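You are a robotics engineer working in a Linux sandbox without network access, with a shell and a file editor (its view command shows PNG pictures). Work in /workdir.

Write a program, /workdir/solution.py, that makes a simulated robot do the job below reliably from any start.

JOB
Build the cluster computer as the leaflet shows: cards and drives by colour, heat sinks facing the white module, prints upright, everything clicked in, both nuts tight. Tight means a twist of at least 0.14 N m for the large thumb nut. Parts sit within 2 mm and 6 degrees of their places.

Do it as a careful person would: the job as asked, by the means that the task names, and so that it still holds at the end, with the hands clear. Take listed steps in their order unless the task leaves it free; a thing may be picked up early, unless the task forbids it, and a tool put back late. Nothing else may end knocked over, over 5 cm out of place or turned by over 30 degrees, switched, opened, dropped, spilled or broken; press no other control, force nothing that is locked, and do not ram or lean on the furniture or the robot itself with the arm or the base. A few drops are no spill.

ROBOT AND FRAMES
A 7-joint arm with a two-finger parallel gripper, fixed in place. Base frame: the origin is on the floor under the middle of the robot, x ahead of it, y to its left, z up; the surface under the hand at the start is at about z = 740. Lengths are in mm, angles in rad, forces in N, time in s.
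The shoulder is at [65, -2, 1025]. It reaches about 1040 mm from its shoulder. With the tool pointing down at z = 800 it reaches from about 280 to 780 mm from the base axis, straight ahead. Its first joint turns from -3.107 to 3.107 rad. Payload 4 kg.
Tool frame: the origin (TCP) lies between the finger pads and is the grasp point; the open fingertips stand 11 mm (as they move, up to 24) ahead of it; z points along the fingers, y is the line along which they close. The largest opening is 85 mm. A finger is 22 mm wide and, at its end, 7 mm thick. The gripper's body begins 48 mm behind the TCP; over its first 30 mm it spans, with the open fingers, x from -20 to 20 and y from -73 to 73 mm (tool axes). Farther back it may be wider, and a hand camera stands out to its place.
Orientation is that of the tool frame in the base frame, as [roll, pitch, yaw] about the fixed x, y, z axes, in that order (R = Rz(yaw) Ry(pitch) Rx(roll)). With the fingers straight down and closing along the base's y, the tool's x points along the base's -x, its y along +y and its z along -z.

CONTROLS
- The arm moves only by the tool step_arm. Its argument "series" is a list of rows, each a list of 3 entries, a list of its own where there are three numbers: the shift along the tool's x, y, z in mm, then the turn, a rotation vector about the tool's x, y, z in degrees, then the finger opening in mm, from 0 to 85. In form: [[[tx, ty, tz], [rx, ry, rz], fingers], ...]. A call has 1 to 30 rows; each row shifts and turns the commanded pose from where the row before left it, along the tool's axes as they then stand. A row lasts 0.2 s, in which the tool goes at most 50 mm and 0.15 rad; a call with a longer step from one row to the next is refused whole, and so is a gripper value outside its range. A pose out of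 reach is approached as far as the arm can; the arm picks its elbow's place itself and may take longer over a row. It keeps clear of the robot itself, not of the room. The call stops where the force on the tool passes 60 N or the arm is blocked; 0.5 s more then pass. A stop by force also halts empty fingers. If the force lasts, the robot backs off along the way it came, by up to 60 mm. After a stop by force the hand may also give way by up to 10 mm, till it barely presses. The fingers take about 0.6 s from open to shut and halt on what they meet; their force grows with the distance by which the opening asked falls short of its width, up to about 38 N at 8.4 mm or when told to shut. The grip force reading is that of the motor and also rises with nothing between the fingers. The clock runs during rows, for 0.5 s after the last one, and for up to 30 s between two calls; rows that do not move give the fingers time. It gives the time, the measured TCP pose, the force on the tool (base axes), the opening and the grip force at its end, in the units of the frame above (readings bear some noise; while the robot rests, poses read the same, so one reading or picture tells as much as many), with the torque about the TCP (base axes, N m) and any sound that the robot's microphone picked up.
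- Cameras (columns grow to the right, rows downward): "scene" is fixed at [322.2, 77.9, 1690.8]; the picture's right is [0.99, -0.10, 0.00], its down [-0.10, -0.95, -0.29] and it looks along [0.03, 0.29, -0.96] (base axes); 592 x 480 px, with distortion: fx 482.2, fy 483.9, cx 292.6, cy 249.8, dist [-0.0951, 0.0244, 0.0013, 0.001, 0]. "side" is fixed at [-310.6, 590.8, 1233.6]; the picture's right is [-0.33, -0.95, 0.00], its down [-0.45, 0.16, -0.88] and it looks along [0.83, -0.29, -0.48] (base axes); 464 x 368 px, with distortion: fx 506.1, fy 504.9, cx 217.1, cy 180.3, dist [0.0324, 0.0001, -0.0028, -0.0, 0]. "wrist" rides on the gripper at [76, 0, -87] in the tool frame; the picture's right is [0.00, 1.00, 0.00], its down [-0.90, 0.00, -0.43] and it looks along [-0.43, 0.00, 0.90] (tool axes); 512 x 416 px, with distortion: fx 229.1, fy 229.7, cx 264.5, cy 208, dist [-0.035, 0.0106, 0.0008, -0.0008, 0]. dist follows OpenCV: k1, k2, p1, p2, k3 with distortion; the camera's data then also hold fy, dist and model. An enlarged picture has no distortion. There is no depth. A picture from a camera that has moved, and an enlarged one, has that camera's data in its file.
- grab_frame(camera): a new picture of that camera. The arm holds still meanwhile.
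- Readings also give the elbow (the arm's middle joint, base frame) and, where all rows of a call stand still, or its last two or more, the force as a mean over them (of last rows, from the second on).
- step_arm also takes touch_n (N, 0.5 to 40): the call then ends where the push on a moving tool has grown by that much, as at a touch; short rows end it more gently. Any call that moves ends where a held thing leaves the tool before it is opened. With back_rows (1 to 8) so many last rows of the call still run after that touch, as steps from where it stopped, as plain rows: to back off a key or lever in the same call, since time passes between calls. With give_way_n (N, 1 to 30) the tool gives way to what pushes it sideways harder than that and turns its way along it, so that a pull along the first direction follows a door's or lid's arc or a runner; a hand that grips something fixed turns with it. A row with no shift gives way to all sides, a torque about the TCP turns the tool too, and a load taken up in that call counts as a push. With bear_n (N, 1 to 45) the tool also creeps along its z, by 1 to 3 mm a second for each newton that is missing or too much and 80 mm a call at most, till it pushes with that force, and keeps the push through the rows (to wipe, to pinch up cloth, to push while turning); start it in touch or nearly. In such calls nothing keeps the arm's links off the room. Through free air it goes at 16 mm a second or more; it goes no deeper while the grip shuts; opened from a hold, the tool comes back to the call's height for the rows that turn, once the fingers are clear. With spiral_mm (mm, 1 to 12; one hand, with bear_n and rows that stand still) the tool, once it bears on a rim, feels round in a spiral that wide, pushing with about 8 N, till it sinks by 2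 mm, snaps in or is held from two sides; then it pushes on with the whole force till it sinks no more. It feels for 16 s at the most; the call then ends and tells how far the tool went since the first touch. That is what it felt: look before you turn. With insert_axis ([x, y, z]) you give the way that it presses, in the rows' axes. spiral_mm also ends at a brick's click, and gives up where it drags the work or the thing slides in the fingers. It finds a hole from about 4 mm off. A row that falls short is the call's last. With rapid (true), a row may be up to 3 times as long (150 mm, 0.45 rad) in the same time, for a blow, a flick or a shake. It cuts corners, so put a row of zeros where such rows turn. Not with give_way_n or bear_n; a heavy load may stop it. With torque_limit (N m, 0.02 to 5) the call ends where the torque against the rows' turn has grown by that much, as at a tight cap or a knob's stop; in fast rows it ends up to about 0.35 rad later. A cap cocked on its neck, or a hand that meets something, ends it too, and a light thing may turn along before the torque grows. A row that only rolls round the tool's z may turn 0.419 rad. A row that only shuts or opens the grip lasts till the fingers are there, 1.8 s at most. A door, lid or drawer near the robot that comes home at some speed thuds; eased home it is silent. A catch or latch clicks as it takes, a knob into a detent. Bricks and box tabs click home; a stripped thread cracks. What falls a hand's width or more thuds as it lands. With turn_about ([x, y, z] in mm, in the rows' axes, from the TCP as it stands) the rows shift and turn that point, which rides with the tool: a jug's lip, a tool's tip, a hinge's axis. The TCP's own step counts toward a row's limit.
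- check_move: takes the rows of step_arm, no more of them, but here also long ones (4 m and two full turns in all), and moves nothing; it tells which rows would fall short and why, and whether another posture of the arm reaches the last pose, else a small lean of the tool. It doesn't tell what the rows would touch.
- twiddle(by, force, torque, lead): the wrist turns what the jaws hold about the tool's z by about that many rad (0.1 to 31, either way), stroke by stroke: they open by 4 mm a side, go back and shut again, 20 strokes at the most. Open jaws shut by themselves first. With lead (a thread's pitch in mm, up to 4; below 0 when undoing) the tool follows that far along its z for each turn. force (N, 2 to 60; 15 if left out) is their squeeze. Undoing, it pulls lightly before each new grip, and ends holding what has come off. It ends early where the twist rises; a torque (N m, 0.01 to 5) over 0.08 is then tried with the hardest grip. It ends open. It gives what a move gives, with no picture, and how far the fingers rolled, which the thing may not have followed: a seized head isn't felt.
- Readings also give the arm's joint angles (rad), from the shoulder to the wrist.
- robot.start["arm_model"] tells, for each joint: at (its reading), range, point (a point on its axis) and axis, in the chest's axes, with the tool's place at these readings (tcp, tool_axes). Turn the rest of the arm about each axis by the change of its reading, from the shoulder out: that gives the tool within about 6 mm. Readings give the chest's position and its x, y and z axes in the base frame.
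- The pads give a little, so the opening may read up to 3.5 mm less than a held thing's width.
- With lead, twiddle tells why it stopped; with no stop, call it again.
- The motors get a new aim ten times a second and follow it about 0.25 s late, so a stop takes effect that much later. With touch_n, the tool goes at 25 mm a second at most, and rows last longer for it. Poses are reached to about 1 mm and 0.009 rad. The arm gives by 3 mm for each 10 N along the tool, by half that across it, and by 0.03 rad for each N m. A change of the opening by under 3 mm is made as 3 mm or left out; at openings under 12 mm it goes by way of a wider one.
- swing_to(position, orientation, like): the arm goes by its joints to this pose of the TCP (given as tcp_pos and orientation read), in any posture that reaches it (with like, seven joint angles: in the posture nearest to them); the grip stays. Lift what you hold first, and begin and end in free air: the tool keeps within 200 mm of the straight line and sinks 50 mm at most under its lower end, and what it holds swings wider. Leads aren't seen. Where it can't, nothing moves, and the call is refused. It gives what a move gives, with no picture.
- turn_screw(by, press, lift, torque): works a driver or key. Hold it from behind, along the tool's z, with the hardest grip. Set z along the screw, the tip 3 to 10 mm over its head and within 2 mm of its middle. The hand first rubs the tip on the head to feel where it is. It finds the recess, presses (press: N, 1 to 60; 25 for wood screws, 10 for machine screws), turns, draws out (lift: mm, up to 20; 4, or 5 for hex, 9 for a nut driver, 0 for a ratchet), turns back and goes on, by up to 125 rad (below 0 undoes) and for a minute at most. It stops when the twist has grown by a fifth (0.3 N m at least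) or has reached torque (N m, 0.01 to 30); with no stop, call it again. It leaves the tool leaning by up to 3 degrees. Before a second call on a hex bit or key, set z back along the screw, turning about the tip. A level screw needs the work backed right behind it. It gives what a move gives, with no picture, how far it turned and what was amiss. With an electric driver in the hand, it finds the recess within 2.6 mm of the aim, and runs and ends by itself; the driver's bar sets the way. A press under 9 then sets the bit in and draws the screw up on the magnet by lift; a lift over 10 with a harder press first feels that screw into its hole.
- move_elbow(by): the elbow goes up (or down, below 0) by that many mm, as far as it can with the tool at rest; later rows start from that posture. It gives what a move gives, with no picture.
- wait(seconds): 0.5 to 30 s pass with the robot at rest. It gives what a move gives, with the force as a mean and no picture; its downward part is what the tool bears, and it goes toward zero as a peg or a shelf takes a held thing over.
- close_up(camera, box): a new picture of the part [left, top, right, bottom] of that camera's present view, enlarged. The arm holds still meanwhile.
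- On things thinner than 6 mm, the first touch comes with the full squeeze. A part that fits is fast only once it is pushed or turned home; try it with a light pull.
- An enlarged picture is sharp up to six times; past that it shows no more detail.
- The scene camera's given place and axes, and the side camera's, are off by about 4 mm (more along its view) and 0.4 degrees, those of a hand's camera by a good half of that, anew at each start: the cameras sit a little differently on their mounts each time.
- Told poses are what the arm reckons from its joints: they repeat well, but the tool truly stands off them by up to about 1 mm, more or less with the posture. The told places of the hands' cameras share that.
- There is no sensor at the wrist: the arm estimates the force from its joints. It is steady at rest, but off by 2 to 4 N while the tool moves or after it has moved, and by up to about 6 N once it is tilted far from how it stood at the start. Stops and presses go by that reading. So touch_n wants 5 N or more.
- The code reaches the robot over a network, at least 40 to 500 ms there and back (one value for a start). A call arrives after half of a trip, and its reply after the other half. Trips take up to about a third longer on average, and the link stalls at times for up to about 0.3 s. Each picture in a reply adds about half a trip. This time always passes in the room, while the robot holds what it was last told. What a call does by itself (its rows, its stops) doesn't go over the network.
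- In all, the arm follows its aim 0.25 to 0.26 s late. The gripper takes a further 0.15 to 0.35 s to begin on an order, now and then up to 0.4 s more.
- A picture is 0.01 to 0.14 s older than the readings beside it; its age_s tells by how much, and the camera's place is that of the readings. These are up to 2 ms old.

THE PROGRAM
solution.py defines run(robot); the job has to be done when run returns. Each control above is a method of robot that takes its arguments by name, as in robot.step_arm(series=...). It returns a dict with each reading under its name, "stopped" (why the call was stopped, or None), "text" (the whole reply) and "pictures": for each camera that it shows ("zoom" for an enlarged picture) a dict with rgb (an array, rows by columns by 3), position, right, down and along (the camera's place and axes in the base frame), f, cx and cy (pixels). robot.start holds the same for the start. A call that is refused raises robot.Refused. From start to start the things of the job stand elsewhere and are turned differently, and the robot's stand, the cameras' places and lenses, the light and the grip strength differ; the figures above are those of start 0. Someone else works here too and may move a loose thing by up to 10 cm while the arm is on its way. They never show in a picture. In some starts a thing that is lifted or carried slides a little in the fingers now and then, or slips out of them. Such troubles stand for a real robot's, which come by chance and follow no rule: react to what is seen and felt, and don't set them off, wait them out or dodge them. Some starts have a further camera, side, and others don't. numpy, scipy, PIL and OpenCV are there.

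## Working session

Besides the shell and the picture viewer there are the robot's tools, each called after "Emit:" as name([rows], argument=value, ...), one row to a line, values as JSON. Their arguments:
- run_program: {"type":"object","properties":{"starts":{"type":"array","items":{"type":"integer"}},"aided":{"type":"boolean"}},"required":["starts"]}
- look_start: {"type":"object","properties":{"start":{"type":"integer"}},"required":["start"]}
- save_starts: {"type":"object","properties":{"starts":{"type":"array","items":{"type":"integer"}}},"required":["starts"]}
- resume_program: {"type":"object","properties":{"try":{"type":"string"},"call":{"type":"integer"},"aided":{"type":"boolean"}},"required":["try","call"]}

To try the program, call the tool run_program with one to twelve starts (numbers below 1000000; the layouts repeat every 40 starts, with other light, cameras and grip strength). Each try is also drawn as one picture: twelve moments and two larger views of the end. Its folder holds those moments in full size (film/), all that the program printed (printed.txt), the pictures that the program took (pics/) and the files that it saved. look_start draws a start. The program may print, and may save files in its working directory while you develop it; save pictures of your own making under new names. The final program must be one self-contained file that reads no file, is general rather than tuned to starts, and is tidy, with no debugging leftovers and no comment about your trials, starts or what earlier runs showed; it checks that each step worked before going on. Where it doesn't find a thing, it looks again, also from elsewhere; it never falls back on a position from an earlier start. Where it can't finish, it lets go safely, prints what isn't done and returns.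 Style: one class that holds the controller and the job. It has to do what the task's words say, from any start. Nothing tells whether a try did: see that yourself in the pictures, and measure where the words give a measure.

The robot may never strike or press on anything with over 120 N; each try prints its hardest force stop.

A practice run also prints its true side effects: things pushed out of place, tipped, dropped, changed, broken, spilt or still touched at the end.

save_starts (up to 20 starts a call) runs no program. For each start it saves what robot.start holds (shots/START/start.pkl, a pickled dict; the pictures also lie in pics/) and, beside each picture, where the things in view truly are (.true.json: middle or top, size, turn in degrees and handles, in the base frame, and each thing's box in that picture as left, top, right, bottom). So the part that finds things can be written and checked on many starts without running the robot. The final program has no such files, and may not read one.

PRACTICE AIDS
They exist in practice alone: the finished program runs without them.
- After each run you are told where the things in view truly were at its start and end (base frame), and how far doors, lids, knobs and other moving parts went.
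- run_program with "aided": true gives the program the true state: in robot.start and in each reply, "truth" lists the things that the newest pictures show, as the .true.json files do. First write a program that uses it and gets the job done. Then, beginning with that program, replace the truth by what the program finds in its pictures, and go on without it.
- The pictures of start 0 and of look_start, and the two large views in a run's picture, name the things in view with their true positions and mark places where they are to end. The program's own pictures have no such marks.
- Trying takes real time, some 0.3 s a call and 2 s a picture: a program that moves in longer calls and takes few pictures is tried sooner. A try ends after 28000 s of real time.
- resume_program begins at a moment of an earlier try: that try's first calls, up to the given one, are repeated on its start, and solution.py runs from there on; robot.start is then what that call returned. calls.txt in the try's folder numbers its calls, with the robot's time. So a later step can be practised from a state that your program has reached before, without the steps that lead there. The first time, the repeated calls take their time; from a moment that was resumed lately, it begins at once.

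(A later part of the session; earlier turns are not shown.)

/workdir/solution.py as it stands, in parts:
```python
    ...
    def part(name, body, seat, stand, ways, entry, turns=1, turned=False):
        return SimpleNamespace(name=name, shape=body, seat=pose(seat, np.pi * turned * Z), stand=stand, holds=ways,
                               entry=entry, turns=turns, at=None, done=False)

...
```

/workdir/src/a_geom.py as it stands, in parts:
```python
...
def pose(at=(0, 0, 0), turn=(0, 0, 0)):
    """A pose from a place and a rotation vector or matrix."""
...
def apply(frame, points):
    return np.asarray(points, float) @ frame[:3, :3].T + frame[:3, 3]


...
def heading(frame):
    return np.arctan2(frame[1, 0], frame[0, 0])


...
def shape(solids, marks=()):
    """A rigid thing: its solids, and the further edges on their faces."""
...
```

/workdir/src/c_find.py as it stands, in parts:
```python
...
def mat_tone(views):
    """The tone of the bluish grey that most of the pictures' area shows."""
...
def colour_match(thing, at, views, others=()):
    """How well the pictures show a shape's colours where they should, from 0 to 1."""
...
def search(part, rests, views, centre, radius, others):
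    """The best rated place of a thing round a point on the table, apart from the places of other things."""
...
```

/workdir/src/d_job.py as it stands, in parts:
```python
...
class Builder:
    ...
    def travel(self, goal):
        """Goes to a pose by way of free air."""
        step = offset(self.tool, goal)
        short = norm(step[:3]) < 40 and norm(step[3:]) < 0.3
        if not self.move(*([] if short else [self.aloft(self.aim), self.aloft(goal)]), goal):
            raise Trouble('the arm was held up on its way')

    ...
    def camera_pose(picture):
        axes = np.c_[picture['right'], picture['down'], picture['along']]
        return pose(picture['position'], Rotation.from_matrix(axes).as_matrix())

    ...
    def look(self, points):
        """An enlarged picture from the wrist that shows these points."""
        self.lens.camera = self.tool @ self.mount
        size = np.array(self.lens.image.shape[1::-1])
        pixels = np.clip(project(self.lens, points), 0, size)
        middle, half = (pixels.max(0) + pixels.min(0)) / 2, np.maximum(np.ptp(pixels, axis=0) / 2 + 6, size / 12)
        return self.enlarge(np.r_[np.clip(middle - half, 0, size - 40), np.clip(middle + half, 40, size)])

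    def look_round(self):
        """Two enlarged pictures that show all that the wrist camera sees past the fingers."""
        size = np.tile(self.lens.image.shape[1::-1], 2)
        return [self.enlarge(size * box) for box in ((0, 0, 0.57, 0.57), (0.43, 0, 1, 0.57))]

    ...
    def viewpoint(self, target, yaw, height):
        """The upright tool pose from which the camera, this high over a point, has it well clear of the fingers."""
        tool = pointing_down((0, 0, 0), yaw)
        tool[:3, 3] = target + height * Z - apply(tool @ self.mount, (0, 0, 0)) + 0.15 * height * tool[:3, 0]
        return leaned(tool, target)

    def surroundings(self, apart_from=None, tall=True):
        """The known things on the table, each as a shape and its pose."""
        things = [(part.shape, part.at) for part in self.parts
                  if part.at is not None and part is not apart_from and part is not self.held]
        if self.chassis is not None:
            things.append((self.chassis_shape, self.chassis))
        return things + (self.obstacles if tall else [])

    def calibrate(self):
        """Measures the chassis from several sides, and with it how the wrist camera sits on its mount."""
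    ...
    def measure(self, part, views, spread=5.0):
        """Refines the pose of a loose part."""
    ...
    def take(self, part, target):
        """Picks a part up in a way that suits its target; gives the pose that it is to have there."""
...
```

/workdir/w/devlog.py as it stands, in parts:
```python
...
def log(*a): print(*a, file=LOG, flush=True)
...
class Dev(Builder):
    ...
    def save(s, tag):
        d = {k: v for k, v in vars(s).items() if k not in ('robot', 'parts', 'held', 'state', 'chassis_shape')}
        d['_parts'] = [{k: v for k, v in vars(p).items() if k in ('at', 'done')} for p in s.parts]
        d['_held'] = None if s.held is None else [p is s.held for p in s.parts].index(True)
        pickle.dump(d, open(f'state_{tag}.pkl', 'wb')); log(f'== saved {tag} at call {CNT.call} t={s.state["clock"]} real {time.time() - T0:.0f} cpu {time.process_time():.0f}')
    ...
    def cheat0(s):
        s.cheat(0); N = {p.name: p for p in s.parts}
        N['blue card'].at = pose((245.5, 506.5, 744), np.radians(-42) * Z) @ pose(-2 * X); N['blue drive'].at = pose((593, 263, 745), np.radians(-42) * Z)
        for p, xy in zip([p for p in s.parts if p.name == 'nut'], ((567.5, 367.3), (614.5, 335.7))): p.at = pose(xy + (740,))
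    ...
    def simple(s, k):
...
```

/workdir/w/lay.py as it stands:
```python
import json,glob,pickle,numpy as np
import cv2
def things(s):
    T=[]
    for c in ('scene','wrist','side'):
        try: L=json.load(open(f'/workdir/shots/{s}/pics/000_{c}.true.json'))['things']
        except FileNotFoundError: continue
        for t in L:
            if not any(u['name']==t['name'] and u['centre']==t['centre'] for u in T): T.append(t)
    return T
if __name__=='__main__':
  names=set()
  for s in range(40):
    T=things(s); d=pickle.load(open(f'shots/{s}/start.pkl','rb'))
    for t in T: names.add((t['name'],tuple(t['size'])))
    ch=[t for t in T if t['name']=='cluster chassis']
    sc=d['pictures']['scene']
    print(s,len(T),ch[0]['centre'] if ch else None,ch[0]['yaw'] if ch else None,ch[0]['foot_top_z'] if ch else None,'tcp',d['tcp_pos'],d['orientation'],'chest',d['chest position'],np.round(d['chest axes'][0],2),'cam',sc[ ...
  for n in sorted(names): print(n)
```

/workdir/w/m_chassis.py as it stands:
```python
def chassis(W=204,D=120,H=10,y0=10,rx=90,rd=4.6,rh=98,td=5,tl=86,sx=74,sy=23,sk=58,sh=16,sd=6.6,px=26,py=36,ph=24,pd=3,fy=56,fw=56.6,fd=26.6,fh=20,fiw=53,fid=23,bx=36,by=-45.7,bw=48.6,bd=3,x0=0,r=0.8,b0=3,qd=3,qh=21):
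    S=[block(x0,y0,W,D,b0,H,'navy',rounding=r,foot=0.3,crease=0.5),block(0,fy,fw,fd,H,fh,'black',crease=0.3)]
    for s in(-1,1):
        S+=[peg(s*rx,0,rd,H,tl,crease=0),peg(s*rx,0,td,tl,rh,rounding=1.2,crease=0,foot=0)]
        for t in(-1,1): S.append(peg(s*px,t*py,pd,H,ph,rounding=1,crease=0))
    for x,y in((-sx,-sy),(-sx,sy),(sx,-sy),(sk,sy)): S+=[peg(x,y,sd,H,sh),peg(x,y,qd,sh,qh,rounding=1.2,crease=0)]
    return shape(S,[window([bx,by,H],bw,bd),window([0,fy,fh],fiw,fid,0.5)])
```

```bash
cd /workdir; cat src/d_job.py; cat w/mk.sh w/devlog.py w/dev.py w/td.py
```

```text
# ---------------------------------------------------------------- the controller and the job

class Trouble(Exception):
    """A step that didn't work out."""


class Builder:
    """Moves the arm, looks through its cameras and builds the kit, one part after the other."""

    def __init__(self, robot):
        self.robot = robot
        self.table = 740.0
        self.chassis = None
        self.chassis_shape = chassis_shape()
        self.parts = kit()
        self.obstacles = []
        self.held = None
        self.in_hand = None
        self.sightings = []
        self.camera_error = np.eye(4)
        self.bias = np.zeros(3)
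        self.note(robot.start)
        self.aim = self.tool
        self.gap = min(85.0, robot.start['finger_gap'])
        wrist = robot.start['pictures']['wrist']
        self.mount = inv(self.tool) @ self.camera_pose(wrist)
        self.lens = self.view_of(wrist)

    # ------------------------------------------------------------ moving

    def note(self, reply):
        """Takes in the readings of a reply."""
        self.state = reply
        self.tool = pose(reply['tcp_pos'] + self.bias, Rotation.from_euler('xyz', reply['orientation']).as_matrix())

    def move(self, *goals, stride=45.0, pause=0, **options):
        """Leads the tool through poses; tells whether it got to the last one."""
        poses = [self.aim]
        for goal in goals:
            poses += path(poses[-1], goal, stride)
        poses += [poses[-1]] * pause
        steps = [offset(a, b) for a, b in zip(poses, poses[1:])]
        rows = [[step[:3].tolist(), np.degrees(step[3:]).tolist(), float(self.gap)] for step in steps]
        for first in range(0, len(rows), 30):
            self.note(self.robot.step_arm(series=rows[first:first + 30], **options))
            self.aim = poses[min(first + 30, len(rows))]
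            miss = offset(self.aim, self.tool)
            if self.state['stopped'] or norm(miss[:3]) > 5 or norm(miss[3:]) > 0.04 or 'bear_n' in options:
                self.aim = self.tool
                return False
        return True

    def set_gap(self, gap):
        self.gap = gap
        self.move(pause=1)

    def aloft(self, tool):
        """The pose over a given one at which the hand and its load pass over everything on the table."""
        tops = [apply(at, body.corners)[:, 2].max() for body, at in self.surroundings(tall=False)]
        lowest = apply(tool, hand_shape(85).corners)[:, 2].min()
        if self.held:
            lowest = min(lowest, apply(tool @ self.in_hand, self.held.shape.corners)[:, 2].min())
        rise = max(tops + [self.table + 100]) + 20 - lowest
        return drawn_in(tool @ pose(-max(rise, 0) / max(-tool[2, 2], 0.6) * Z))

    def travel(self, goal):
        """Goes to a pose by way of free air."""
        step = offset(self.tool, goal)
        short = norm(step[:3]) < 40 and norm(step[3:]) < 0.3
        if not self.move(*([] if short else [self.aloft(self.aim), self.aloft(goal)]), goal):
            raise Trouble('the arm was held up on its way')

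    # ------------------------------------------------------------ looking

    @staticmethod
    def camera_pose(picture):
        axes = np.c_[picture['right'], picture['down'], picture['along']]
        return pose(picture['position'], Rotation.from_matrix(axes).as_matrix())

    def view_of(self, picture):
        return SimpleNamespace(camera=self.camera_pose(picture), f=picture['f'], cover=[], rgb=picture['rgb'],
                               centre=np.array([picture['cx'], picture['cy']]),
                               image=cv2.GaussianBlur(picture['rgb'].astype(np.float32), (0, 0), 1.0))

    def look(self, points):
        """An enlarged picture from the wrist that shows these points."""
        self.lens.camera = self.tool @ self.mount
        size = np.array(self.lens.image.shape[1::-1])
        pixels = np.clip(project(self.lens, points), 0, size)
        middle, half = (pixels.max(0) + pixels.min(0)) / 2, np.maximum(np.ptp(pixels, axis=0) / 2 + 6, size / 12)
        return self.enlarge(np.r_[np.clip(middle - half, 0, size - 40), np.clip(middle + half, 40, size)])

    def look_round(self):
        """Two enlarged pictures that show all that the wrist camera sees past the fingers."""
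        size = np.tile(self.lens.image.shape[1::-1], 2)
        return [self.enlarge(size * box) for box in ((0, 0, 0.57, 0.57), (0.43, 0, 1, 0.57))]

    def enlarge(self, box):
        reply = self.robot.close_up(camera='wrist', box=[int(value) for value in box])
        view = self.view_of(reply['pictures']['zoom'])
        view.told = view.camera
        self.reckon(view.told)
        view.tool = self.tool
        view.camera = view.told @ self.camera_error
        view.cover = [(hand_shape(round(min(self.state['finger_gap'], 85)), False), self.tool)]
        return view

    def reckon(self, camera):
        """Reconciles the tool's readings with the told places of the wrist camera, which are steadier."""
        self.sightings.append((self.tool[:3, :3], camera[:3, 3] - self.state['tcp_pos'],
                               self.tool[:3, :3].T @ camera[:3, :3]))
        turns, gaps, mounts = map(np.array, zip(*self.sightings))
        terms = np.vstack([np.c_[turn, np.eye(3)] for turn in turns] + [0.2 * np.eye(6)[:3]])
        solution = np.linalg.lstsq(terms, np.r_[gaps.ravel(), 0.2 * CAMERA_MOUNT], rcond=None)[0]
        self.mount, self.bias = pose(solution[:3], Rotation.from_matrix(mounts.mean(0)).as_matrix()), solution[3:]
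        self.tool = camera @ inv(self.mount)

    def viewpoint(self, target, yaw, height):
        """The upright tool pose from which the camera, this high over a point, has it well clear of the fingers."""
        tool = pointing_down((0, 0, 0), yaw)
        tool[:3, 3] = target + height * Z - apply(tool @ self.mount, (0, 0, 0)) + 0.15 * height * tool[:3, 0]
        return leaned(tool, target)

    def surroundings(self, apart_from=None, tall=True):
        """The known things on the table, each as a shape and its pose."""
        things = [(part.shape, part.at) for part in self.parts
                  if part.at is not None and part is not apart_from and part is not self.held]
        if self.chassis is not None:
            things.append((self.chassis_shape, self.chassis))
        return things + (self.obstacles if tall else [])

    def calibrate(self):
        """Measures the chassis from several sides, and with it how the wrist camera sits on its mount."""
        centre = apply(self.chassis, (0, 10, 10))
        outward = np.arctan2(*(centre - SHOULDER)[1::-1])
        views = []
        for twist, height in ((-2.0, 230), (-0.7, 290), (0.7, 230), (2.0, 290)):
            self.travel(self.viewpoint(centre, outward + twist, height))
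            views.append(self.look(apply(self.chassis, self.chassis_shape.corners * 1.1)))
            if len(views) == 1:
                self.chassis = fit(self.chassis_shape, self.chassis, views, (), (10, 10, 1, 0.001, 0.001, 0.1),
                                   widths=(6, 3, 1.5, 0.8)).at
        stiffness = np.diag(np.array([20, 20, 0.5, 1e-4, 1e-4, 0.1, 3, 3, 3, 0.005, 0.005, 0.005]) ** -2.0)
        start, step = pose(np.r_[self.chassis[:2, 3], self.table], heading(self.chassis) * Z), np.zeros(12)
        for width in (2.5, 1.5, 0.8, 0.5, 0.3):
            searches = [edge_search(self.chassis_shape, self.chassis, view, (), 3 * width) for view in views]
            for _ in range(4):
                normal, pull = stiffness.copy(), -stiffness @ step
                for found in filter(None, searches):
                    error, trust = edge_errors(found, self.chassis, width)
                    slopes = np.c_[edge_slopes(found, self.chassis, self.chassis),
                                   -edge_slopes(found, self.chassis, found.view.camera)]
                    normal += (slopes.T * trust * 0.15 / width) @ slopes
                    pull += (slopes.T * trust * 0.15 / width) @ error
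                step += np.linalg.solve(normal, pull)
                self.chassis, self.camera_error = moved(start, step[:6]), moved(np.eye(4), step[6:])
                for view in views:
                    view.camera = view.told @ self.camera_error
        self.table = self.chassis[2, 3]
        return views

    # ------------------------------------------------------------ choosing a grip

    def strain(self, tool, gap, others, lift):
        """How awkward a tool pose is: infinite if it is out of reach or the hand has no room there."""
        if not (in_reach(tool) and in_reach(raised(tool, lift))):
            return np.inf
        hand = hand_shape(round(gap))
        if apply(tool, hand.corners)[:, 2].min() < self.table + 0.5:
            return np.inf
        room = min(clearance(hand, tool @ pose(-back * Z), others, 8.0) for back in (0, 25))
        if room < 0.5:
            return np.inf
        return (8 - room) / 8 + 2 * lean(tool) + max(0, abs(posture(tool)[5]) - 2.2)

    def best_pose(self, part, at, hold, spare, lift):
        """The least awkward pose for holding a part that lies at a place, and how awkward it is."""
        others = self.surroundings(apart_from=part)
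        choices = [at @ pose(turn=2 * np.pi * turn / part.turns * Z) for turn in range(part.turns)]
        choices.sort(key=lambda choice: abs(posture(choice @ hold.tool)[5] - posture(self.tool)[5]))
        best = (np.inf, None)
        for rank, choice in enumerate(choices):
            if best[0] > 0.05 * rank:
                cost = 0.05 * rank + self.strain(choice @ hold.tool, hold.width + spare, others, lift)
                best = min(best, (cost, choice), key=lambda pair: pair[0])
        return best

    def plan(self, part, target):
        """The best hold for bringing a part to a target, with its poses at both ends; None if there is none."""
        best, least = None, np.inf
        for hold in sorted(part.holds, key=lambda hold: hold.cost):
            if hold.cost >= least:
                break
            taking, source = self.best_pose(part, part.at, hold, 10, part.stand + 15)
            if hold.cost + taking < least:
                leaving, goal = self.best_pose(part, target, hold, 6, part.entry[0] + 10)
                if hold.cost + taking + leaving < least:
                    best, least = SimpleNamespace(hold=hold, source=source, goal=goal), hold.cost + taking + leaving
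        return best

    # ------------------------------------------------------------ taking a part

    def measure(self, part, views, spread=5.0):
        """Refines the pose of a loose part."""
        tilt = 0.1 if part.name == 'backplane' else 0.005
        found = fit(part.shape, part.at, views, self.surroundings(apart_from=part),
                    (spread, spread, 0.5 + 30 * tilt, tilt, tilt, 0.03 * spread if part.turns < 12 else 1e-4),
                    widths=(spread / 2, spread / 4, 0.5, 0.3))
        part.at = found.at
        return found

    def take(self, part, target):
        """Picks a part up in a way that suits its target; gives the pose that it is to have there."""
        plan = self.plan(part, target)
        if plan is None:
            raise Trouble(f'there is no room to take the {part.name}')
        part.at, hold = plan.source, plan.hold
        self.gap = 85.0
        self.travel(drawn_in(part.at @ hold.tool @ pose(-55 * Z)))
        views = [self.look(apply(part.at, part.shape.corners * 1.2))]
        self.measure(part, views)
        self.gap = min(85.0, hold.width + 10)
        grasp = part.at @ hold.tool
        self.move(grasp @ pose(-35 * Z), pause=2)
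        if not self.move(grasp, touch_n=8):
            raise Trouble(f'the fingers met something by the {part.name}')
        views.append(self.look(apply(part.at, part.shape.corners * 1.1)))
        self.measure(part, views, 1.5)
        self.set_gap(0.0)
        if abs(self.state['finger_gap'] - hold.width + 1.5) > 3:
            raise Trouble(f'the fingers missed the {part.name}')
        self.held, self.hold = part, hold
        step = offset(hold.tool, inv(part.at) @ self.tool) * (1, 0, 1, 0, 1, 0)
        self.in_hand = inv(moved(hold.tool, step))
        self.move(raised(self.aim, part.stand + 15), stride=10)
        return plan.goal

    def feel(self, view, spread=2.0):
        """Measures how the held part sits between the fingers."""
        frame = view.tool @ pose(15 * Z)
        found = fit(self.held.shape, view.tool @ self.in_hand, [view], (),
                    (spread, 0.7, spread, 0.01, 0.04 * spread, 0.01), frame, widths=(spread, spread / 2, 0.5, 0.3))
        self.in_hand = inv(view.tool) @ found.at
        return found

    # ------------------------------------------------------------ building a part in

    def assembly(self):
        """The chassis with all that is built into it, as one shape."""
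        return joined([(self.chassis_shape, np.eye(4))] + [(part.shape, part.seat) for part in self.parts if part.done])

    def sight(self, seat):
        """One picture of the held part and its seat, which measures both."""
        part = self.held
        points = np.vstack([apply(at, part.shape.corners * 1.1) for at in (self.tool @ self.in_hand, self.chassis @ seat)])
        view = self.look(np.vstack([points, apply(self.chassis @ seat, 25 * np.array([X, Y, -X, -Y]))]))
        held = self.feel(view, 1.0)
        found = fit(self.assembly(), self.chassis, [view], [(part.shape, held.at)], (1, 1, 0.5, 0.002, 0.002, 0.005),
                    self.chassis @ seat, widths=(1.0, 0.5, 0.3))
        self.chassis = found.at
        for other in self.parts:
            if other.done:
                other.at = self.chassis @ other.seat
        return offset(self.chassis @ seat, held.at)

    def over(self, seat, height):
        """The tool pose that has the held part this high over a seat."""
        return raised(self.chassis @ seat, height) @ inv(self.in_hand)

    def height_over(self, seat):
        """How high the held part is over its seat, by the tool's pose."""
        return offset(self.chassis @ seat, self.tool @ self.in_hand)[2]

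    def push(self, force, spiral=None):
        """Bears straight down with a force, then eases off; tells whether a click was heard."""
        options = {'spiral_mm': spiral} if spiral else {}
        self.move(pause=5, bear_n=force, insert_axis=(self.tool[:3, :3].T @ -Z).tolist(), **options)
        clicked = self.heard_click()
        self.move(raised(self.aim, 0.45 * max(self.state['force'][2], 0)))
        self.aim = self.tool
        return clicked

    def heard_click(self):
        return any(line.startswith('heard') and ('snap' in line or 'click' in line)
                   for line in self.state['text'].splitlines())

    def line_up(self, seat, height):
        """Brings the held part to a height over its seat, and exactly over it."""
        for _ in range(3):
            self.move(self.over(seat, height), stride=15)
            miss = self.sight(seat)
< truncated lines 294-308 >
...h(28, 2.5 if self.height_over(seat) > 4 else None)
        self.sight(seat)
        return clicked

    def let_go(self):
        """Opens the fingers and draws them back."""
        self.set_gap(min(85.0, self.hold.width + 6))
        self.held = None
        clear = drawn_in(self.tool @ pose(-45 * Z))
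        self.move(clear) or self.move(clear)

    def press_home(self, part):
        """Presses on a part that stands in its seat; tells whether it clicked."""
        top = part.shape.corners[:, 2].max()
        spot = apply(part.at, (13 if part.name == 'backplane' else 0, 0, top))
        tool = pointing_down(spot + finger_reach(0) * Z, heading(self.tool))
        self.gap = 0.0
        self.move(raised(tool, 12), pause=3)
        self.move(raised(tool, -6), touch_n=8, stride=5)
        clicked = self.heard_click() | self.push(35)
        self.move(raised(tool, 30)) or self.move(raised(tool, 30))
        return clicked
#!/bin/bash
cat /workdir/src/[a-d]_*.py /workdir/w/devlog.py - > /workdir/solution.py


# ===== development only
import time, pickle, os, traceback
np.set_printoptions(suppress=True, precision=2, linewidth=200)
START = int(os.getcwd().split('start')[-1]) if 'start' in os.getcwd() else 0
LOG = open('log.txt', 'w'); T0 = time.time(); CNT = SimpleNamespace(call=0, pic=0, fit=0)
def log(*a): print(*a, file=LOG, flush=True)
def deg(v): return np.round(np.asarray(v) * [1, 1, 1, 57.3, 57.3, 57.3], 2)
def pp(f): return np.r_[f[:3, 3], np.degrees([heading(f), np.arccos(min(1, abs(f[2, 2])))])].round(1)
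def extra(st):
    known = ('clock', 'tcp_pos', 'orientation', 'force', 'wrist_torque', 'finger_gap', 'grasp_force', 'joint', 'elbow', 'chest', 'mean force')
    return ' | '.join(l for l in st['text'].split('\n') if not l.startswith(known))
class Spy:
    def __init__(s, r): s.r = r; s.start = r.start; s.Refused = r.Refused
    def __getattr__(s, n):
        def f(**k):
            CNT.call += 1; out = getattr(s.r, n)(**k)
            if n not in ('close_up', 'grab_frame', 'step_arm'): log(f'  #{CNT.call}', n, {a: b for a, b in k.items() if a != 'series'}, out.get('tcp_pos'), 'F', out.get('force'), 'T', out.get('wrist_torque'), out.get('finger_gap'), f"t={out.get('clock')}", out.get('stopped') or '', extra(out))
            elif n == 'step_arm' and extra(out): log(f'  #{CNT.call} says', extra(out).replace('the force on the tool changed by as much as was asked; the commanded pose now lies on the row\'s line, as far along as the tool got', 'touch'))
            if 'truth' in out: s.truth = {t['name'] + str(t['centre'][:2]): t for t in out['truth']}
            return out
        return f
_fit = fit
def overlay(v, items, others=()):
    im = np.clip(v.rgb * 1.25, 0, 255).astype(np.uint8)
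    for th, at, col in items:
        pl = edges_in_view(th, at, v, others)[0]
        for p in project(v, apply(at, pl)): cv2.circle(im, (int(p[0] * 16), int(p[1] * 16)), 13, col, -1, cv2.LINE_AA, 4)
    return im
QUIET = [0]
def fit(thing, at, views, others, spread, frame=None, **k):
    r = _fit(thing, at, views, others, spread, frame, **k)
    if QUIET[0]: return r
    import sys
    who = sys._getframe(1).f_code.co_name; v = views[-1]
    log(f'    fit[{who}] pic{getattr(v, "n", "?")} step', deg(r.step), f'sup {r.support:.2f} n {r.seen:.0f} at', pp(r.at))
    if hasattr(v, 'n'):
        base = getattr(v, 'drawn', None); im = overlay(v, [(thing, r.at, (255, 0, 255) if base is None else (0, 255, 255))], others)
        if base is not None: im = np.where((im != np.clip(v.rgb * 1.25, 0, 255).astype(np.uint8)).any(2)[..., None], im, base)
        v.drawn = im; os.makedirs('ov', exist_ok=True); cv2.imwrite(f'ov/{v.n:03d}.jpg', im[..., ::-1])
    return r
class Dev(Builder):
    def __init__(s, robot): Builder.__init__(s, Spy(robot))
    def move(s, *goals, **k):
        goal = goals[-1] if goals else s.aim
        ok = Builder.move(s, *goals, **k)
        log(f'  #{CNT.call} move', pp(goal), 'miss', deg(offset(goal, s.tool)), k or '', 'F', s.state['force'], 'gap', s.state['finger_gap'], f"t={s.state['clock']}", '' if ok else 'STOP')
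        return ok
    def enlarge(s, *a, **k):
        v = Builder.enlarge(s, *a, **k); CNT.pic += 1; v.n = CNT.pic
        os.makedirs('views', exist_ok=True)
        pickle.dump(dict(n=v.n, camera=v.camera, told=v.told, f=v.f, centre=v.centre, rgb=v.rgb, tool=v.tool, gap=s.state['finger_gap'], chassis=s.chassis, in_hand=s.in_hand, held=s.held and s.held.name, parts=[(p.name, p.at, p.done) for p in s.parts]), open(f'views/{v.n:03d}.pkl', 'wb'))
        return v
    def save(s, tag):
        d = {k: v for k, v in vars(s).items() if k not in ('robot', 'parts', 'held', 'state', 'chassis_shape')}
        d['_parts'] = [{k: v for k, v in vars(p).items() if k in ('at', 'done')} for p in s.parts]
        d['_held'] = None if s.held is None else [p is s.held for p in s.parts].index(True)
        pickle.dump(d, open(f'state_{tag}.pkl', 'wb')); log(f'== saved {tag} at call {CNT.call} t={s.state["clock"]} real {time.time() - T0:.0f} cpu {time.process_time():.0f}')
    def load(s, f):
        d = pickle.load(open(f, 'rb'))
        for p, q in zip(s.parts, d.pop('_parts')): vars(p).update(q)
        h = d.pop('_held'); s.held = None if h is None else s.parts[h]
        vars(s).update(d); s.state = s.robot.start
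    def cheat(s, start):
        import sys; sys.path.insert(0, '/workdir/w'); from lay import things
        T = things(start % 40)
        for t in T:
            at = pose(np.r_[t['centre'][:2], t['foot_top_z'][0]], np.radians(t['yaw']) * Z); n = t['name'].split()
            if n[-1] == 'chassis': s.chassis = at @ pose(-10 * Y); continue
            for p in s.parts:
                if p.at is None and p.name.split()[-1] == n[-1] and (len(p.name.split()) == 1 or p.name.split()[0] == n[0]):
                    p.at = at @ pose(-2 * X) if n[-1] == 'card' else at; break
    def cheat0(s):
        s.cheat(0); N = {p.name: p for p in s.parts}
        N['blue card'].at = pose((245.5, 506.5, 744), np.radians(-42) * Z) @ pose(-2 * X); N['blue drive'].at = pose((593, 263, 745), np.radians(-42) * Z)
        for p, xy in zip([p for p in s.parts if p.name == 'nut'], ((567.5, 367.3), (614.5, 335.7))): p.at = pose(xy + (740,))
    def orbit(s, tag, heights=(210, 250, 210, 250)):
        centre = apply(s.chassis, (0, 10, 20)); outward = np.arctan2(*(centre - SHOULDER)[1::-1]); s.gap = 85
        for twist, h in zip((-2.0, -0.7, 0.7, 2.0), heights):
            s.travel(s.viewpoint(centre, outward + twist, h)); v = s.look(apply(s.chassis, s.chassis_shape.corners * 1.05)); log('orbit', tag, v.n)
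    def truths(s, word):
        out = s.robot.grab_frame(camera='scene')
        for t in out.get('truth', []):
            if word in t['name']: log('   TRUTH', t['name'], apply(inv(s.chassis), t['centre']), t['foot_top_z'], t['yaw'], t['tilt'])
    def simple(s, k):
        p = s.parts[k]; log('=====', k, p.name)
        goal = s.take(p, s.chassis @ p.seat); seat = inv(s.chassis) @ goal
        s.feel(s.look(apply(s.tool @ s.in_hand, p.shape.corners * 1.1)))
        clicked = s.insert(seat)
        if p.name == 'nut': s.save(f'nut{k}'); return
        s.let_go(); p.at = s.chassis @ p.seat; p.done = True; s.truths(p.name.split()[-1])
        if not clicked and p.name not in ('plate',): log('PRESS', s.press_home(p)); s.truths(p.name.split()[-1])
        s.save(str(k))
    def sight(s, seat):
        m = Builder.sight(s, seat); log('    sight miss', deg(m), 'by tool', round(s.height_over(seat), 1)); return m
    def plan(s, part, target):
        t0 = time.process_time(); r = Builder.plan(s, part, target)
        log('    plan', r and (r.hold.width, r.hold.tool[:3, 3], round(r.hold.cost, 2), posture(r.source @ r.hold.tool), posture(r.goal @ r.hold.tool)), f'{time.process_time() - t0:.1f}s'); return r
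import sys,pickle,glob,json
sys.path.insert(0,'/workdir/w')
from show import tile
import numpy as np
np.set_printoptions(suppress=True,precision=2,linewidth=160)
for f in sorted(glob.glob('/workdir/src/[a-c]_*.py')): exec(compile(open(f).read(),f,'exec'))
def rawview(pic,gap=85,tool=None,fix=np.eye(4)):
    R=np.c_[pic['right'],pic['down'],pic['along']]; u,_,vt=np.linalg.svd(R)
    told=pose(pic['position'],u@vt)
    img=cv2.GaussianBlur(pic['rgb'].astype(np.float32),(0,0),1.0)
    v=SimpleNamespace(told=told,camera=told@fix,f=pic['f'],centre=np.array([pic['cx'],pic['cy']]),image=img,rgb=pic['rgb'],cover=[])
    if tool is not None: v.cover=[(hand_shape(gap,False),tool)]; v.tool=tool
    return v
def toolpose(r): return pose(r['tcp_pos'],Rotation.from_euler('xyz',r['orientation']).as_matrix())
def ortho(v,at,xr,yr,z,s):
    xs=np.arange(xr[0],xr[1],1/s); ys=np.arange(yr[1],yr[0],-1/s)
    G=np.stack(list(np.meshgrid(xs,ys))+[np.full((len(ys),len(xs)),float(z))],-1)
    im=sample(v.rgb,project(v,apply(at,G))).copy()
    return im
def grid(im,xr,yr,s,step=10):
    o=im.copy()
    for x in np.arange(np.ceil(xr[0]/step)*step,xr[1],step): cv2.line(o,(int(round((x-xr[0])*s)),0),(int(round((x-xr[0])*s)),9999),(255,255,0) if x else (255,0,0),1)
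    for y in np.arange(np.ceil(yr[0]/step)*step,yr[1],step): cv2.line(o,(0,int(round((yr[1]-y)*s))),(9999,int(round((yr[1]-y)*s))),(255,255,0) if y else (255,0,0),1)
    return cv2.addWeighted(o,0.25,im,0.75,0)
def draw(v,items,s=1,others=(),gain=1.0):
    im=cv2.resize(np.clip(v.rgb*gain,0,255).astype(np.uint8),None,fx=s,fy=s,interpolation=cv2.INTER_CUBIC)
    for th,at in items:
        pl,_,w,_=edges_in_view(th,at,v,[o for o in list(items)+list(others) if o[1] is not at])
        for p in (project(v,apply(at,pl))+0.5)*s-0.5: cv2.circle(im,(int(p[0]*16),int(p[1]*16)),14,(255,0,255),-1,cv2.LINE_AA,4)
    return im
def bundle(build,P,free,views,at,dofs=(0,1,5),fix=np.eye(4),fixfree=False,widths=(2,1.2,0.8,0.5,0.35,0.25,0.25),per_view=0,verbose=True,others=()):
    """fit model params, pose, hand-eye (and small per-view shifts)"""
    P=dict(P); nv=len(views); pv=np.zeros((nv,6))
    def cams(fix,pv):
        for v,q in zip(views,pv): v.camera=moved(v.told@fix,q)
    for w in widths:
        cams(fix,pv); th=build(**P)
        F=[edge_search(th,at,v,others,3*w) for v in views]
        for it in range(3):
            cams(fix,pv); n00=len(th.edges); th=build(**P)
            if len(th.edges)!=n00: break
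            A=[];b=[];W=[]
            ths=[build(**{**P,k:P[k]+1e-3}) for k in free] if it==0 else ths; th0=th if it==0 else th0
            for iv,f in enumerate(F):
                if f is None: continue
                def pl(t):
                    eye=apply(inv(at),f.view.camera[:3,3]); e=t.edges[f.number]
                    ax=e[:,:3]-e[:,9:10]*(e[:,3:6]+e[:,6:9]); ray=unit(eye-ax); a=(ray*e[:,3:6]).sum(1); bb=(ray*e[:,6:9]).sum(1)
                    out=np.where(((a>0)&(bb>0))[:,None],e[:,3:6]+e[:,6:9],abs(bb)[:,None]*e[:,3:6]+abs(a)[:,None]*e[:,6:9])
                    return ax+e[:,9:10]*unit(out)
                if len(th.edges)!=(n0:=getattr(f,'n0',len(th.edges))): continue
                f.n0=n0
                f.place=pl(th); p0=pl(th0)
                e,t=edge_errors(f,at,w); J=edge_slopes(f,at,at)
                Jp=np.array([((pl(x)-p0)*J[:,:3]).sum(1)/1e-3 if len(x.edges)==n0 else 0*e for x in ths]).reshape(len(free),len(e)).T
                rel=inv(f.view.camera)@at; loc=apply(rel,f.place); push=J[:,:3]@rel[:3,:3].T
                Jc=-np.c_[push,np.cross(loc,push)]
                Jv=np.zeros((len(e),6*nv)); Jv[:,6*iv:6*iv+6]=Jc
                A.append(np.c_[J[:,list(dofs)],Jp,Jc,Jv]);b.append(e);W.append(t)
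            if not A: break
            A=np.vstack(A);b=np.concatenate(b);W=np.concatenate(W)/max(w,0.3)**2
            nd,nf=len(dofs),len(free)
            pri=np.r_[np.full(nd,1e-4),np.full(nf,0.5),(1/np.array([3,3,3,.01,.01,.01])**2 if fixfree else np.full(6,1e12)),np.tile(1/np.array([per_view+1e-6]*3+[per_view/400+1e-9]*3)**2,nv)]
            cur=np.r_[np.zeros(nd+nf),offset(np.eye(4),fix)*fixfree,pv.ravel()]
            H=A.T@(A*W[:,None])+np.diag(pri); d=np.linalg.solve(H,A.T@(W*b)-pri*cur)
            s=np.zeros(6); s[list(dofs)]=d[:nd]; at=moved(at,s)
            for k,x in zip(free,d[nd:nd+nf]): P[k]+=x
            fix=moved(fix,d[nd+nf:nd+nf+6]); pv+=d[nd+nf+6:].reshape(nv,6)
    cams(fix,pv)
    if verbose:
        sd=np.sqrt(np.diag(np.linalg.inv(H)))
        print('at',at[:3,3],np.degrees(Rotation.from_matrix(at[:3,:3]).as_euler('xyz')),'rms',np.sqrt((W*b*b).sum()/W.sum()).round(3),'trust',(W.mean()*max(w,.3)**2).round(2))
        print(' '.join(f'{k}={P[k]:.2f}' for k in free))
        if fixfree: print('fix',offset(np.eye(4),fix)*[1,1,1,57.3,57.3,57.3])
    return P,at,fix,pv
def loadview(run,n):
    d=pickle.load(open(glob.glob(f'/workdir/runs/{run:03d}_*/views/{n:03d}.pkl')[0],'rb'))
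    v=SimpleNamespace(**d); v.image=cv2.GaussianBlur(v.rgb.astype(np.float32),(0,0),1.0); v.cover=[(hand_shape(round(min(v.gap,85)),False),v.tool)]
    return v
def loadviews(d,ns=None):
    out=[]
    for f in sorted(glob.glob(f'/workdir/runs/{d}/views/*.pkl')):
        if ns is not None and int(f[-7:-4]) not in ns: continue
        v=SimpleNamespace(**pickle.load(open(f,'rb'))); v.image=cv2.GaussianBlur(v.rgb.astype(np.float32),(0,0),1.0); v.cover=[(hand_shape(round(min(v.gap,85)),False),v.tool)]
        out.append(v)
    return out
from lay import things
def truth_parts(start):
    P=kit(); ch=None
    for t in things(start%40):
        at=pose(np.r_[t['centre'][:2],t['foot_top_z'][0]],np.radians(t['yaw'])*Z); n=t['name'].split()
        if n[-1]=='chassis': ch=at@pose(-10*Y); continue
        for p in P:
            if p.at is None and p.name.split()[-1]==n[-1] and (len(p.name.split())==1 or p.name.split()[0]==n[0]):
                p.at=at@pose(-2*X) if n[-1]=='card' else at; p.tilt=t['tilt']
                if n[-1]=='backplane': p.at[2,3]=t['centre'][2]-6.3
                break
    return ch,P
exec(open('/workdir/w/dev.py').read())
import time
def prep(V):
    m=mat_tone(V)
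    for v in V: v.maps={}; v.mat=m
    return m
for d in sys.argv[1:]:
    s=int(d.split('start')[1]); V=loadviews(d,range(7,15)); m=prep(V); ch=V[0].chassis; _,T=truth_parts(s)
    print('=====',d,m); P=kit(); known=[(chassis_shape(),ch)]; out=[]; t0=time.time()
    for p in sorted(P,key=lambda p:p.kind in('pillar','fan','drive')):
        r=search(p,[pose(p.stand*Z)],V,apply(ch,(0,20,0)),450,known)
        if r.at is None: out.append(f'{p.name}: NONE'); continue
        p.at=r.at; known.append((p.shape,r.at))
        c=[(norm((t.at-r.at)[:2,3]),np.degrees(wrap(heading(r.at)-heading(t.at)))) for t in T if t.name==p.name and t.at is not None]
        e=min(c) if c else None
        out.append(f"{p.name}: {r.support:.2f}/{r.match:.2f} "+(f"e{e[0]:.1f} {e[1]:.0f}°" if e else str(apply(inv(ch),r.at[:3,3])[:2].round()))+(' BAD' if e and e[0]>3 else ''))
    print(' | '.join(out),f'{time.time()-t0:.1f}s')
    tile([draw(v,known) for v in V],4,out=f'/workdir/w/det{s}.png',scale=0.8)
```

```bash
cd /workdir; sed -n 286,312p src/d_job.py; cat w/lay.py; ls runs; cat runs/008_start0/calls.txt | tail -30
```

```text
        return any(line.startswith('heard') and ('snap' in line or 'click' in line)
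                   for line in self.state['text'].splitlines())

    def line_up(self, seat, height):
        """Brings the held part to a height over its seat, and exactly over it."""
        for _ in range(3):
            self.move(self.over(seat, height), stride=15)
            miss = self.sight(seat)
            if norm(miss[:2]) < 0.7 and norm(miss[3:]) < 0.02:
                return

    def insert(self, seat):
        """Sets the held part into its seat; tells whether it clicked."""
        part = self.held
        self.travel(self.over(seat, part.entry[0] + 15))
        self.sight(seat)
        self.line_up(seat, part.entry[0] + 3)
        self.move(raised(self.aim, -part.entry[0] - 12), touch_n=8, stride=5)
        clicked = self.heard_click()
        self.sight(seat)
        if part.name == 'nut':
            return False
        clicked |= self.push(28, 2.5 if self.height_over(seat) > 4 else None)
        self.sight(seat)
        return clicked

    def let_go(self):
import json,glob,pickle,numpy as np
import cv2
def things(s):
    T=[]
    for c in ('scene','wrist','side'):
        try: L=json.load(open(f'/workdir/shots/{s}/pics/000_{c}.true.json'))['things']
        except FileNotFoundError: continue
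        for t in L:
            if not any(u['name']==t['name'] and u['centre']==t['centre'] for u in T): T.append(t)
    return T
if __name__=='__main__':
  names=set()
  for s in range(40):
    T=things(s); d=pickle.load(open(f'shots/{s}/start.pkl','rb'))
    for t in T: names.add((t['name'],tuple(t['size'])))
    ch=[t for t in T if t['name']=='cluster chassis']
    sc=d['pictures']['scene']
    print(s,len(T),ch[0]['centre'] if ch else None,ch[0]['yaw'] if ch else None,ch[0]['foot_top_z'] if ch else None,'tcp',d['tcp_pos'],d['orientation'],'chest',d['chest position'],np.round(d['chest axes'][0],2),'cam',sc['position'],sc['f'],list(d['pictures']),d['pictures']['wrist']['f'],d['pictures']['wrist']['rgb'].shape,sc['rgb'].shape)
  for n in sorted(names): print(n)
003_start0
004_start0
005_start0
006_start0
007_start0
008_start0
009_start0
010_start0
011_start0
011_start14
011_start15
011_start2
011_start5
011_start9
1 6.7 s step_arm
2 7.8 s step_arm
3 7.9 s close_up
4 10.9 s step_arm
5 11.0 s close_up
6 14.0 s step_arm
7 14.1 s close_up
8 17.1 s step_arm
9 17.1 s close_up
10 20.7 s step_arm
11 20.8 s close_up
12 22.0 s step_arm
13 24.0 s step_arm
14 24.0 s close_up
15 25.8 s step_arm
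16 27.0 s step_arm
17 27.0 s close_up
18 33.7 s step_arm
19 33.8 s close_up
20 35.1 s step_arm
21 35.2 s close_up
22 37.3 s step_arm
23 37.4 s close_up
24 39.0 s step_arm
25 39.1 s close_up
26 40.4 s step_arm
27 41.1 s step_arm
28 43.0 s step_arm
29 43.8 s step_arm
30 43.9 s close_up
```

View /workdir/start0/pics/000_scene.png

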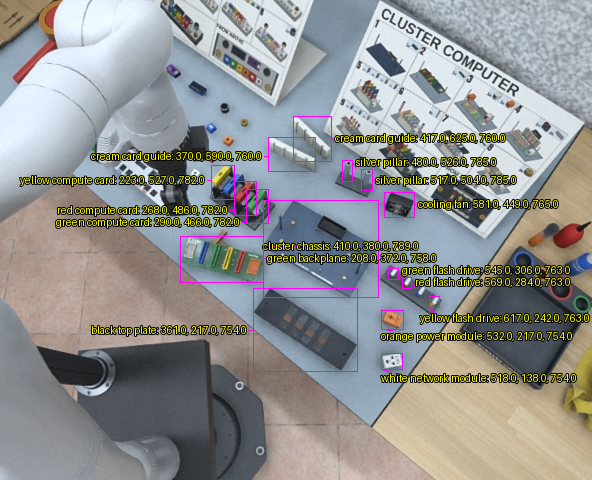

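```bash
cd /workdir; python3 - <<'E'
import re
s=open('src/d_job.py').read()
s=s.replace('part.entry[0]','part.entry')
s=s.replace("""        return SimpleNamespace(camera=self.camera_pose(picture), f=picture['f'], cover=[], rgb=picture['rgb'],
""","""        return SimpleNamespace(camera=self.camera_pose(picture), f=picture['f'], cover=[], rgb=picture['rgb'],
                               maps={}, mat=self.mat,
""")
s=s.replace("        self.bias = np.zeros(3)\n","        self.bias = np.zeros(3)\n        self.mat = None\n")
s=s.replace("""        self.table = self.chassis[2, 3]
        return views""","""        self.table, self.mat = self.chassis[2, 3], mat_tone(views)
        return views""")
s=s.replace("""        views = [self.look(apply(part.at, part.shape.corners * 1.2))]
        self.measure(part, views)
""","""        views = [self.look(apply(part.at, part.shape.corners * 1.2))]
        found = self.measure(part, views)
        if found.support < 0.4 or colour_match(part.shape, part.at, views) < 0.3:
            self.travel(self.viewpoint(part.at[:3, 3], heading(self.tool), 330))
            part.at = search(part, [pose(part.stand * Z)], self.look_round(), np.r_[part.at[:2, 3], self.table], 130,
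                             self.surroundings(apart_from=part)).at
            return self.take(part, target)
""")
open('src/d_job.py','w').write(s)
E
w/mk.sh <<'E'
def run(robot):
    b = Dev(robot); b.cheat0()
    try:
        b.calibrate(); b.save('cal')
        for k in range(7): b.simple(k)
    except Exception: log(traceback.format_exc())
E
```

```text
(no output)
```

Emit:
run_program(starts=[0], aided=true)

```text
start 0: the program ran to its end; ended at 175 s after 135 calls; force stops 0; side effects: none; picture: runs/012_start0/film.png
truly, at the start (base frame, mm): cluster chassis middle [410.0, 380.0, 789.0], turned -37.0 degrees; cream card guide middle [370.0, 590.0, 760.0], turned -34.0 degrees; cream card guide middle [417.0, 625.0, 760.0], turned -53.0 degrees; cooling fan middle [581.0, 449.0, 765.0], turned 153.0 degrees; silver pillar middle [480.0, 526.0, 785.0], turned -31.0 degrees; silver pillar middle [517.0, 504.0, 785.0], turned -31.0 degrees; black top plate middle [361.0, 217.0, 754.0], turned -39.0 degrees; green backplane middle [208.0, 372.0, 758.0], turned 160.0 degrees; orange power module middle [532.0, 217.0, 754.0], turned 60.0 degrees; white network module middle [518.0, 138.0, 754.0], turned 94.0 degrees; red compute card middle [268.0, 486.0, 782.0], turned -42.0 degrees; red flash drive middle [569.0, 284.0, 763.0], turned -42.0 degrees; yellow compute card middle [223.0, 527.0, 782.0], turned -42.0 degrees; yellow flash drive middle [617.0, 242.0, 763.0], turned -42.0 degrees; green compute card middle [290.0, 466.0, 782.0], turned -42.0 degrees; green flash drive middle [545.0, 306.0, 763.0], turned -42.0 degrees
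truly, at the end (base frame, mm): cluster chassis middle [410.0, 380.0, 789.0], turned -37.0 degrees; cream card guide middle [426.0, 401.0, 769.0], turned 143.0 degrees; cream card guide middle [382.0, 342.0, 769.0], turned -37.0 degrees; cooling fan middle [581.0, 449.0, 765.0], turned 153.0 degrees; silver pillar middle [480.0, 526.0, 785.0], turned -31.0 degrees; silver pillar middle [517.0, 504.0, 785.0], turned -31.0 degrees; black top plate middle [361.0, 217.0, 754.0], turned -39.0 degrees; green backplane middle [404.0, 372.0, 761.0], turned -37.0 degrees; orange power module middle [350.0, 412.0, 771.0], turned -38.0 degrees; white network module middle [458.0, 331.0, 771.0], turned -36.0 degrees; red compute card middle [268.0, 486.0, 782.0], turned -42.0 degrees; red flash drive middle [569.0, 284.0, 763.0], turned -42.0 degrees; yellow compute card middle [223.0, 527.0, 782.0], turned -42.0 degrees; yellow flash drive middle [617.0, 242.0, 763.0], turned -42.0 degrees; green compute card middle [290.0, 466.0, 782.0], turned -42.0 degrees; green flash drive middle [545.0, 306.0, 763.0], turned -42.0 degrees
```

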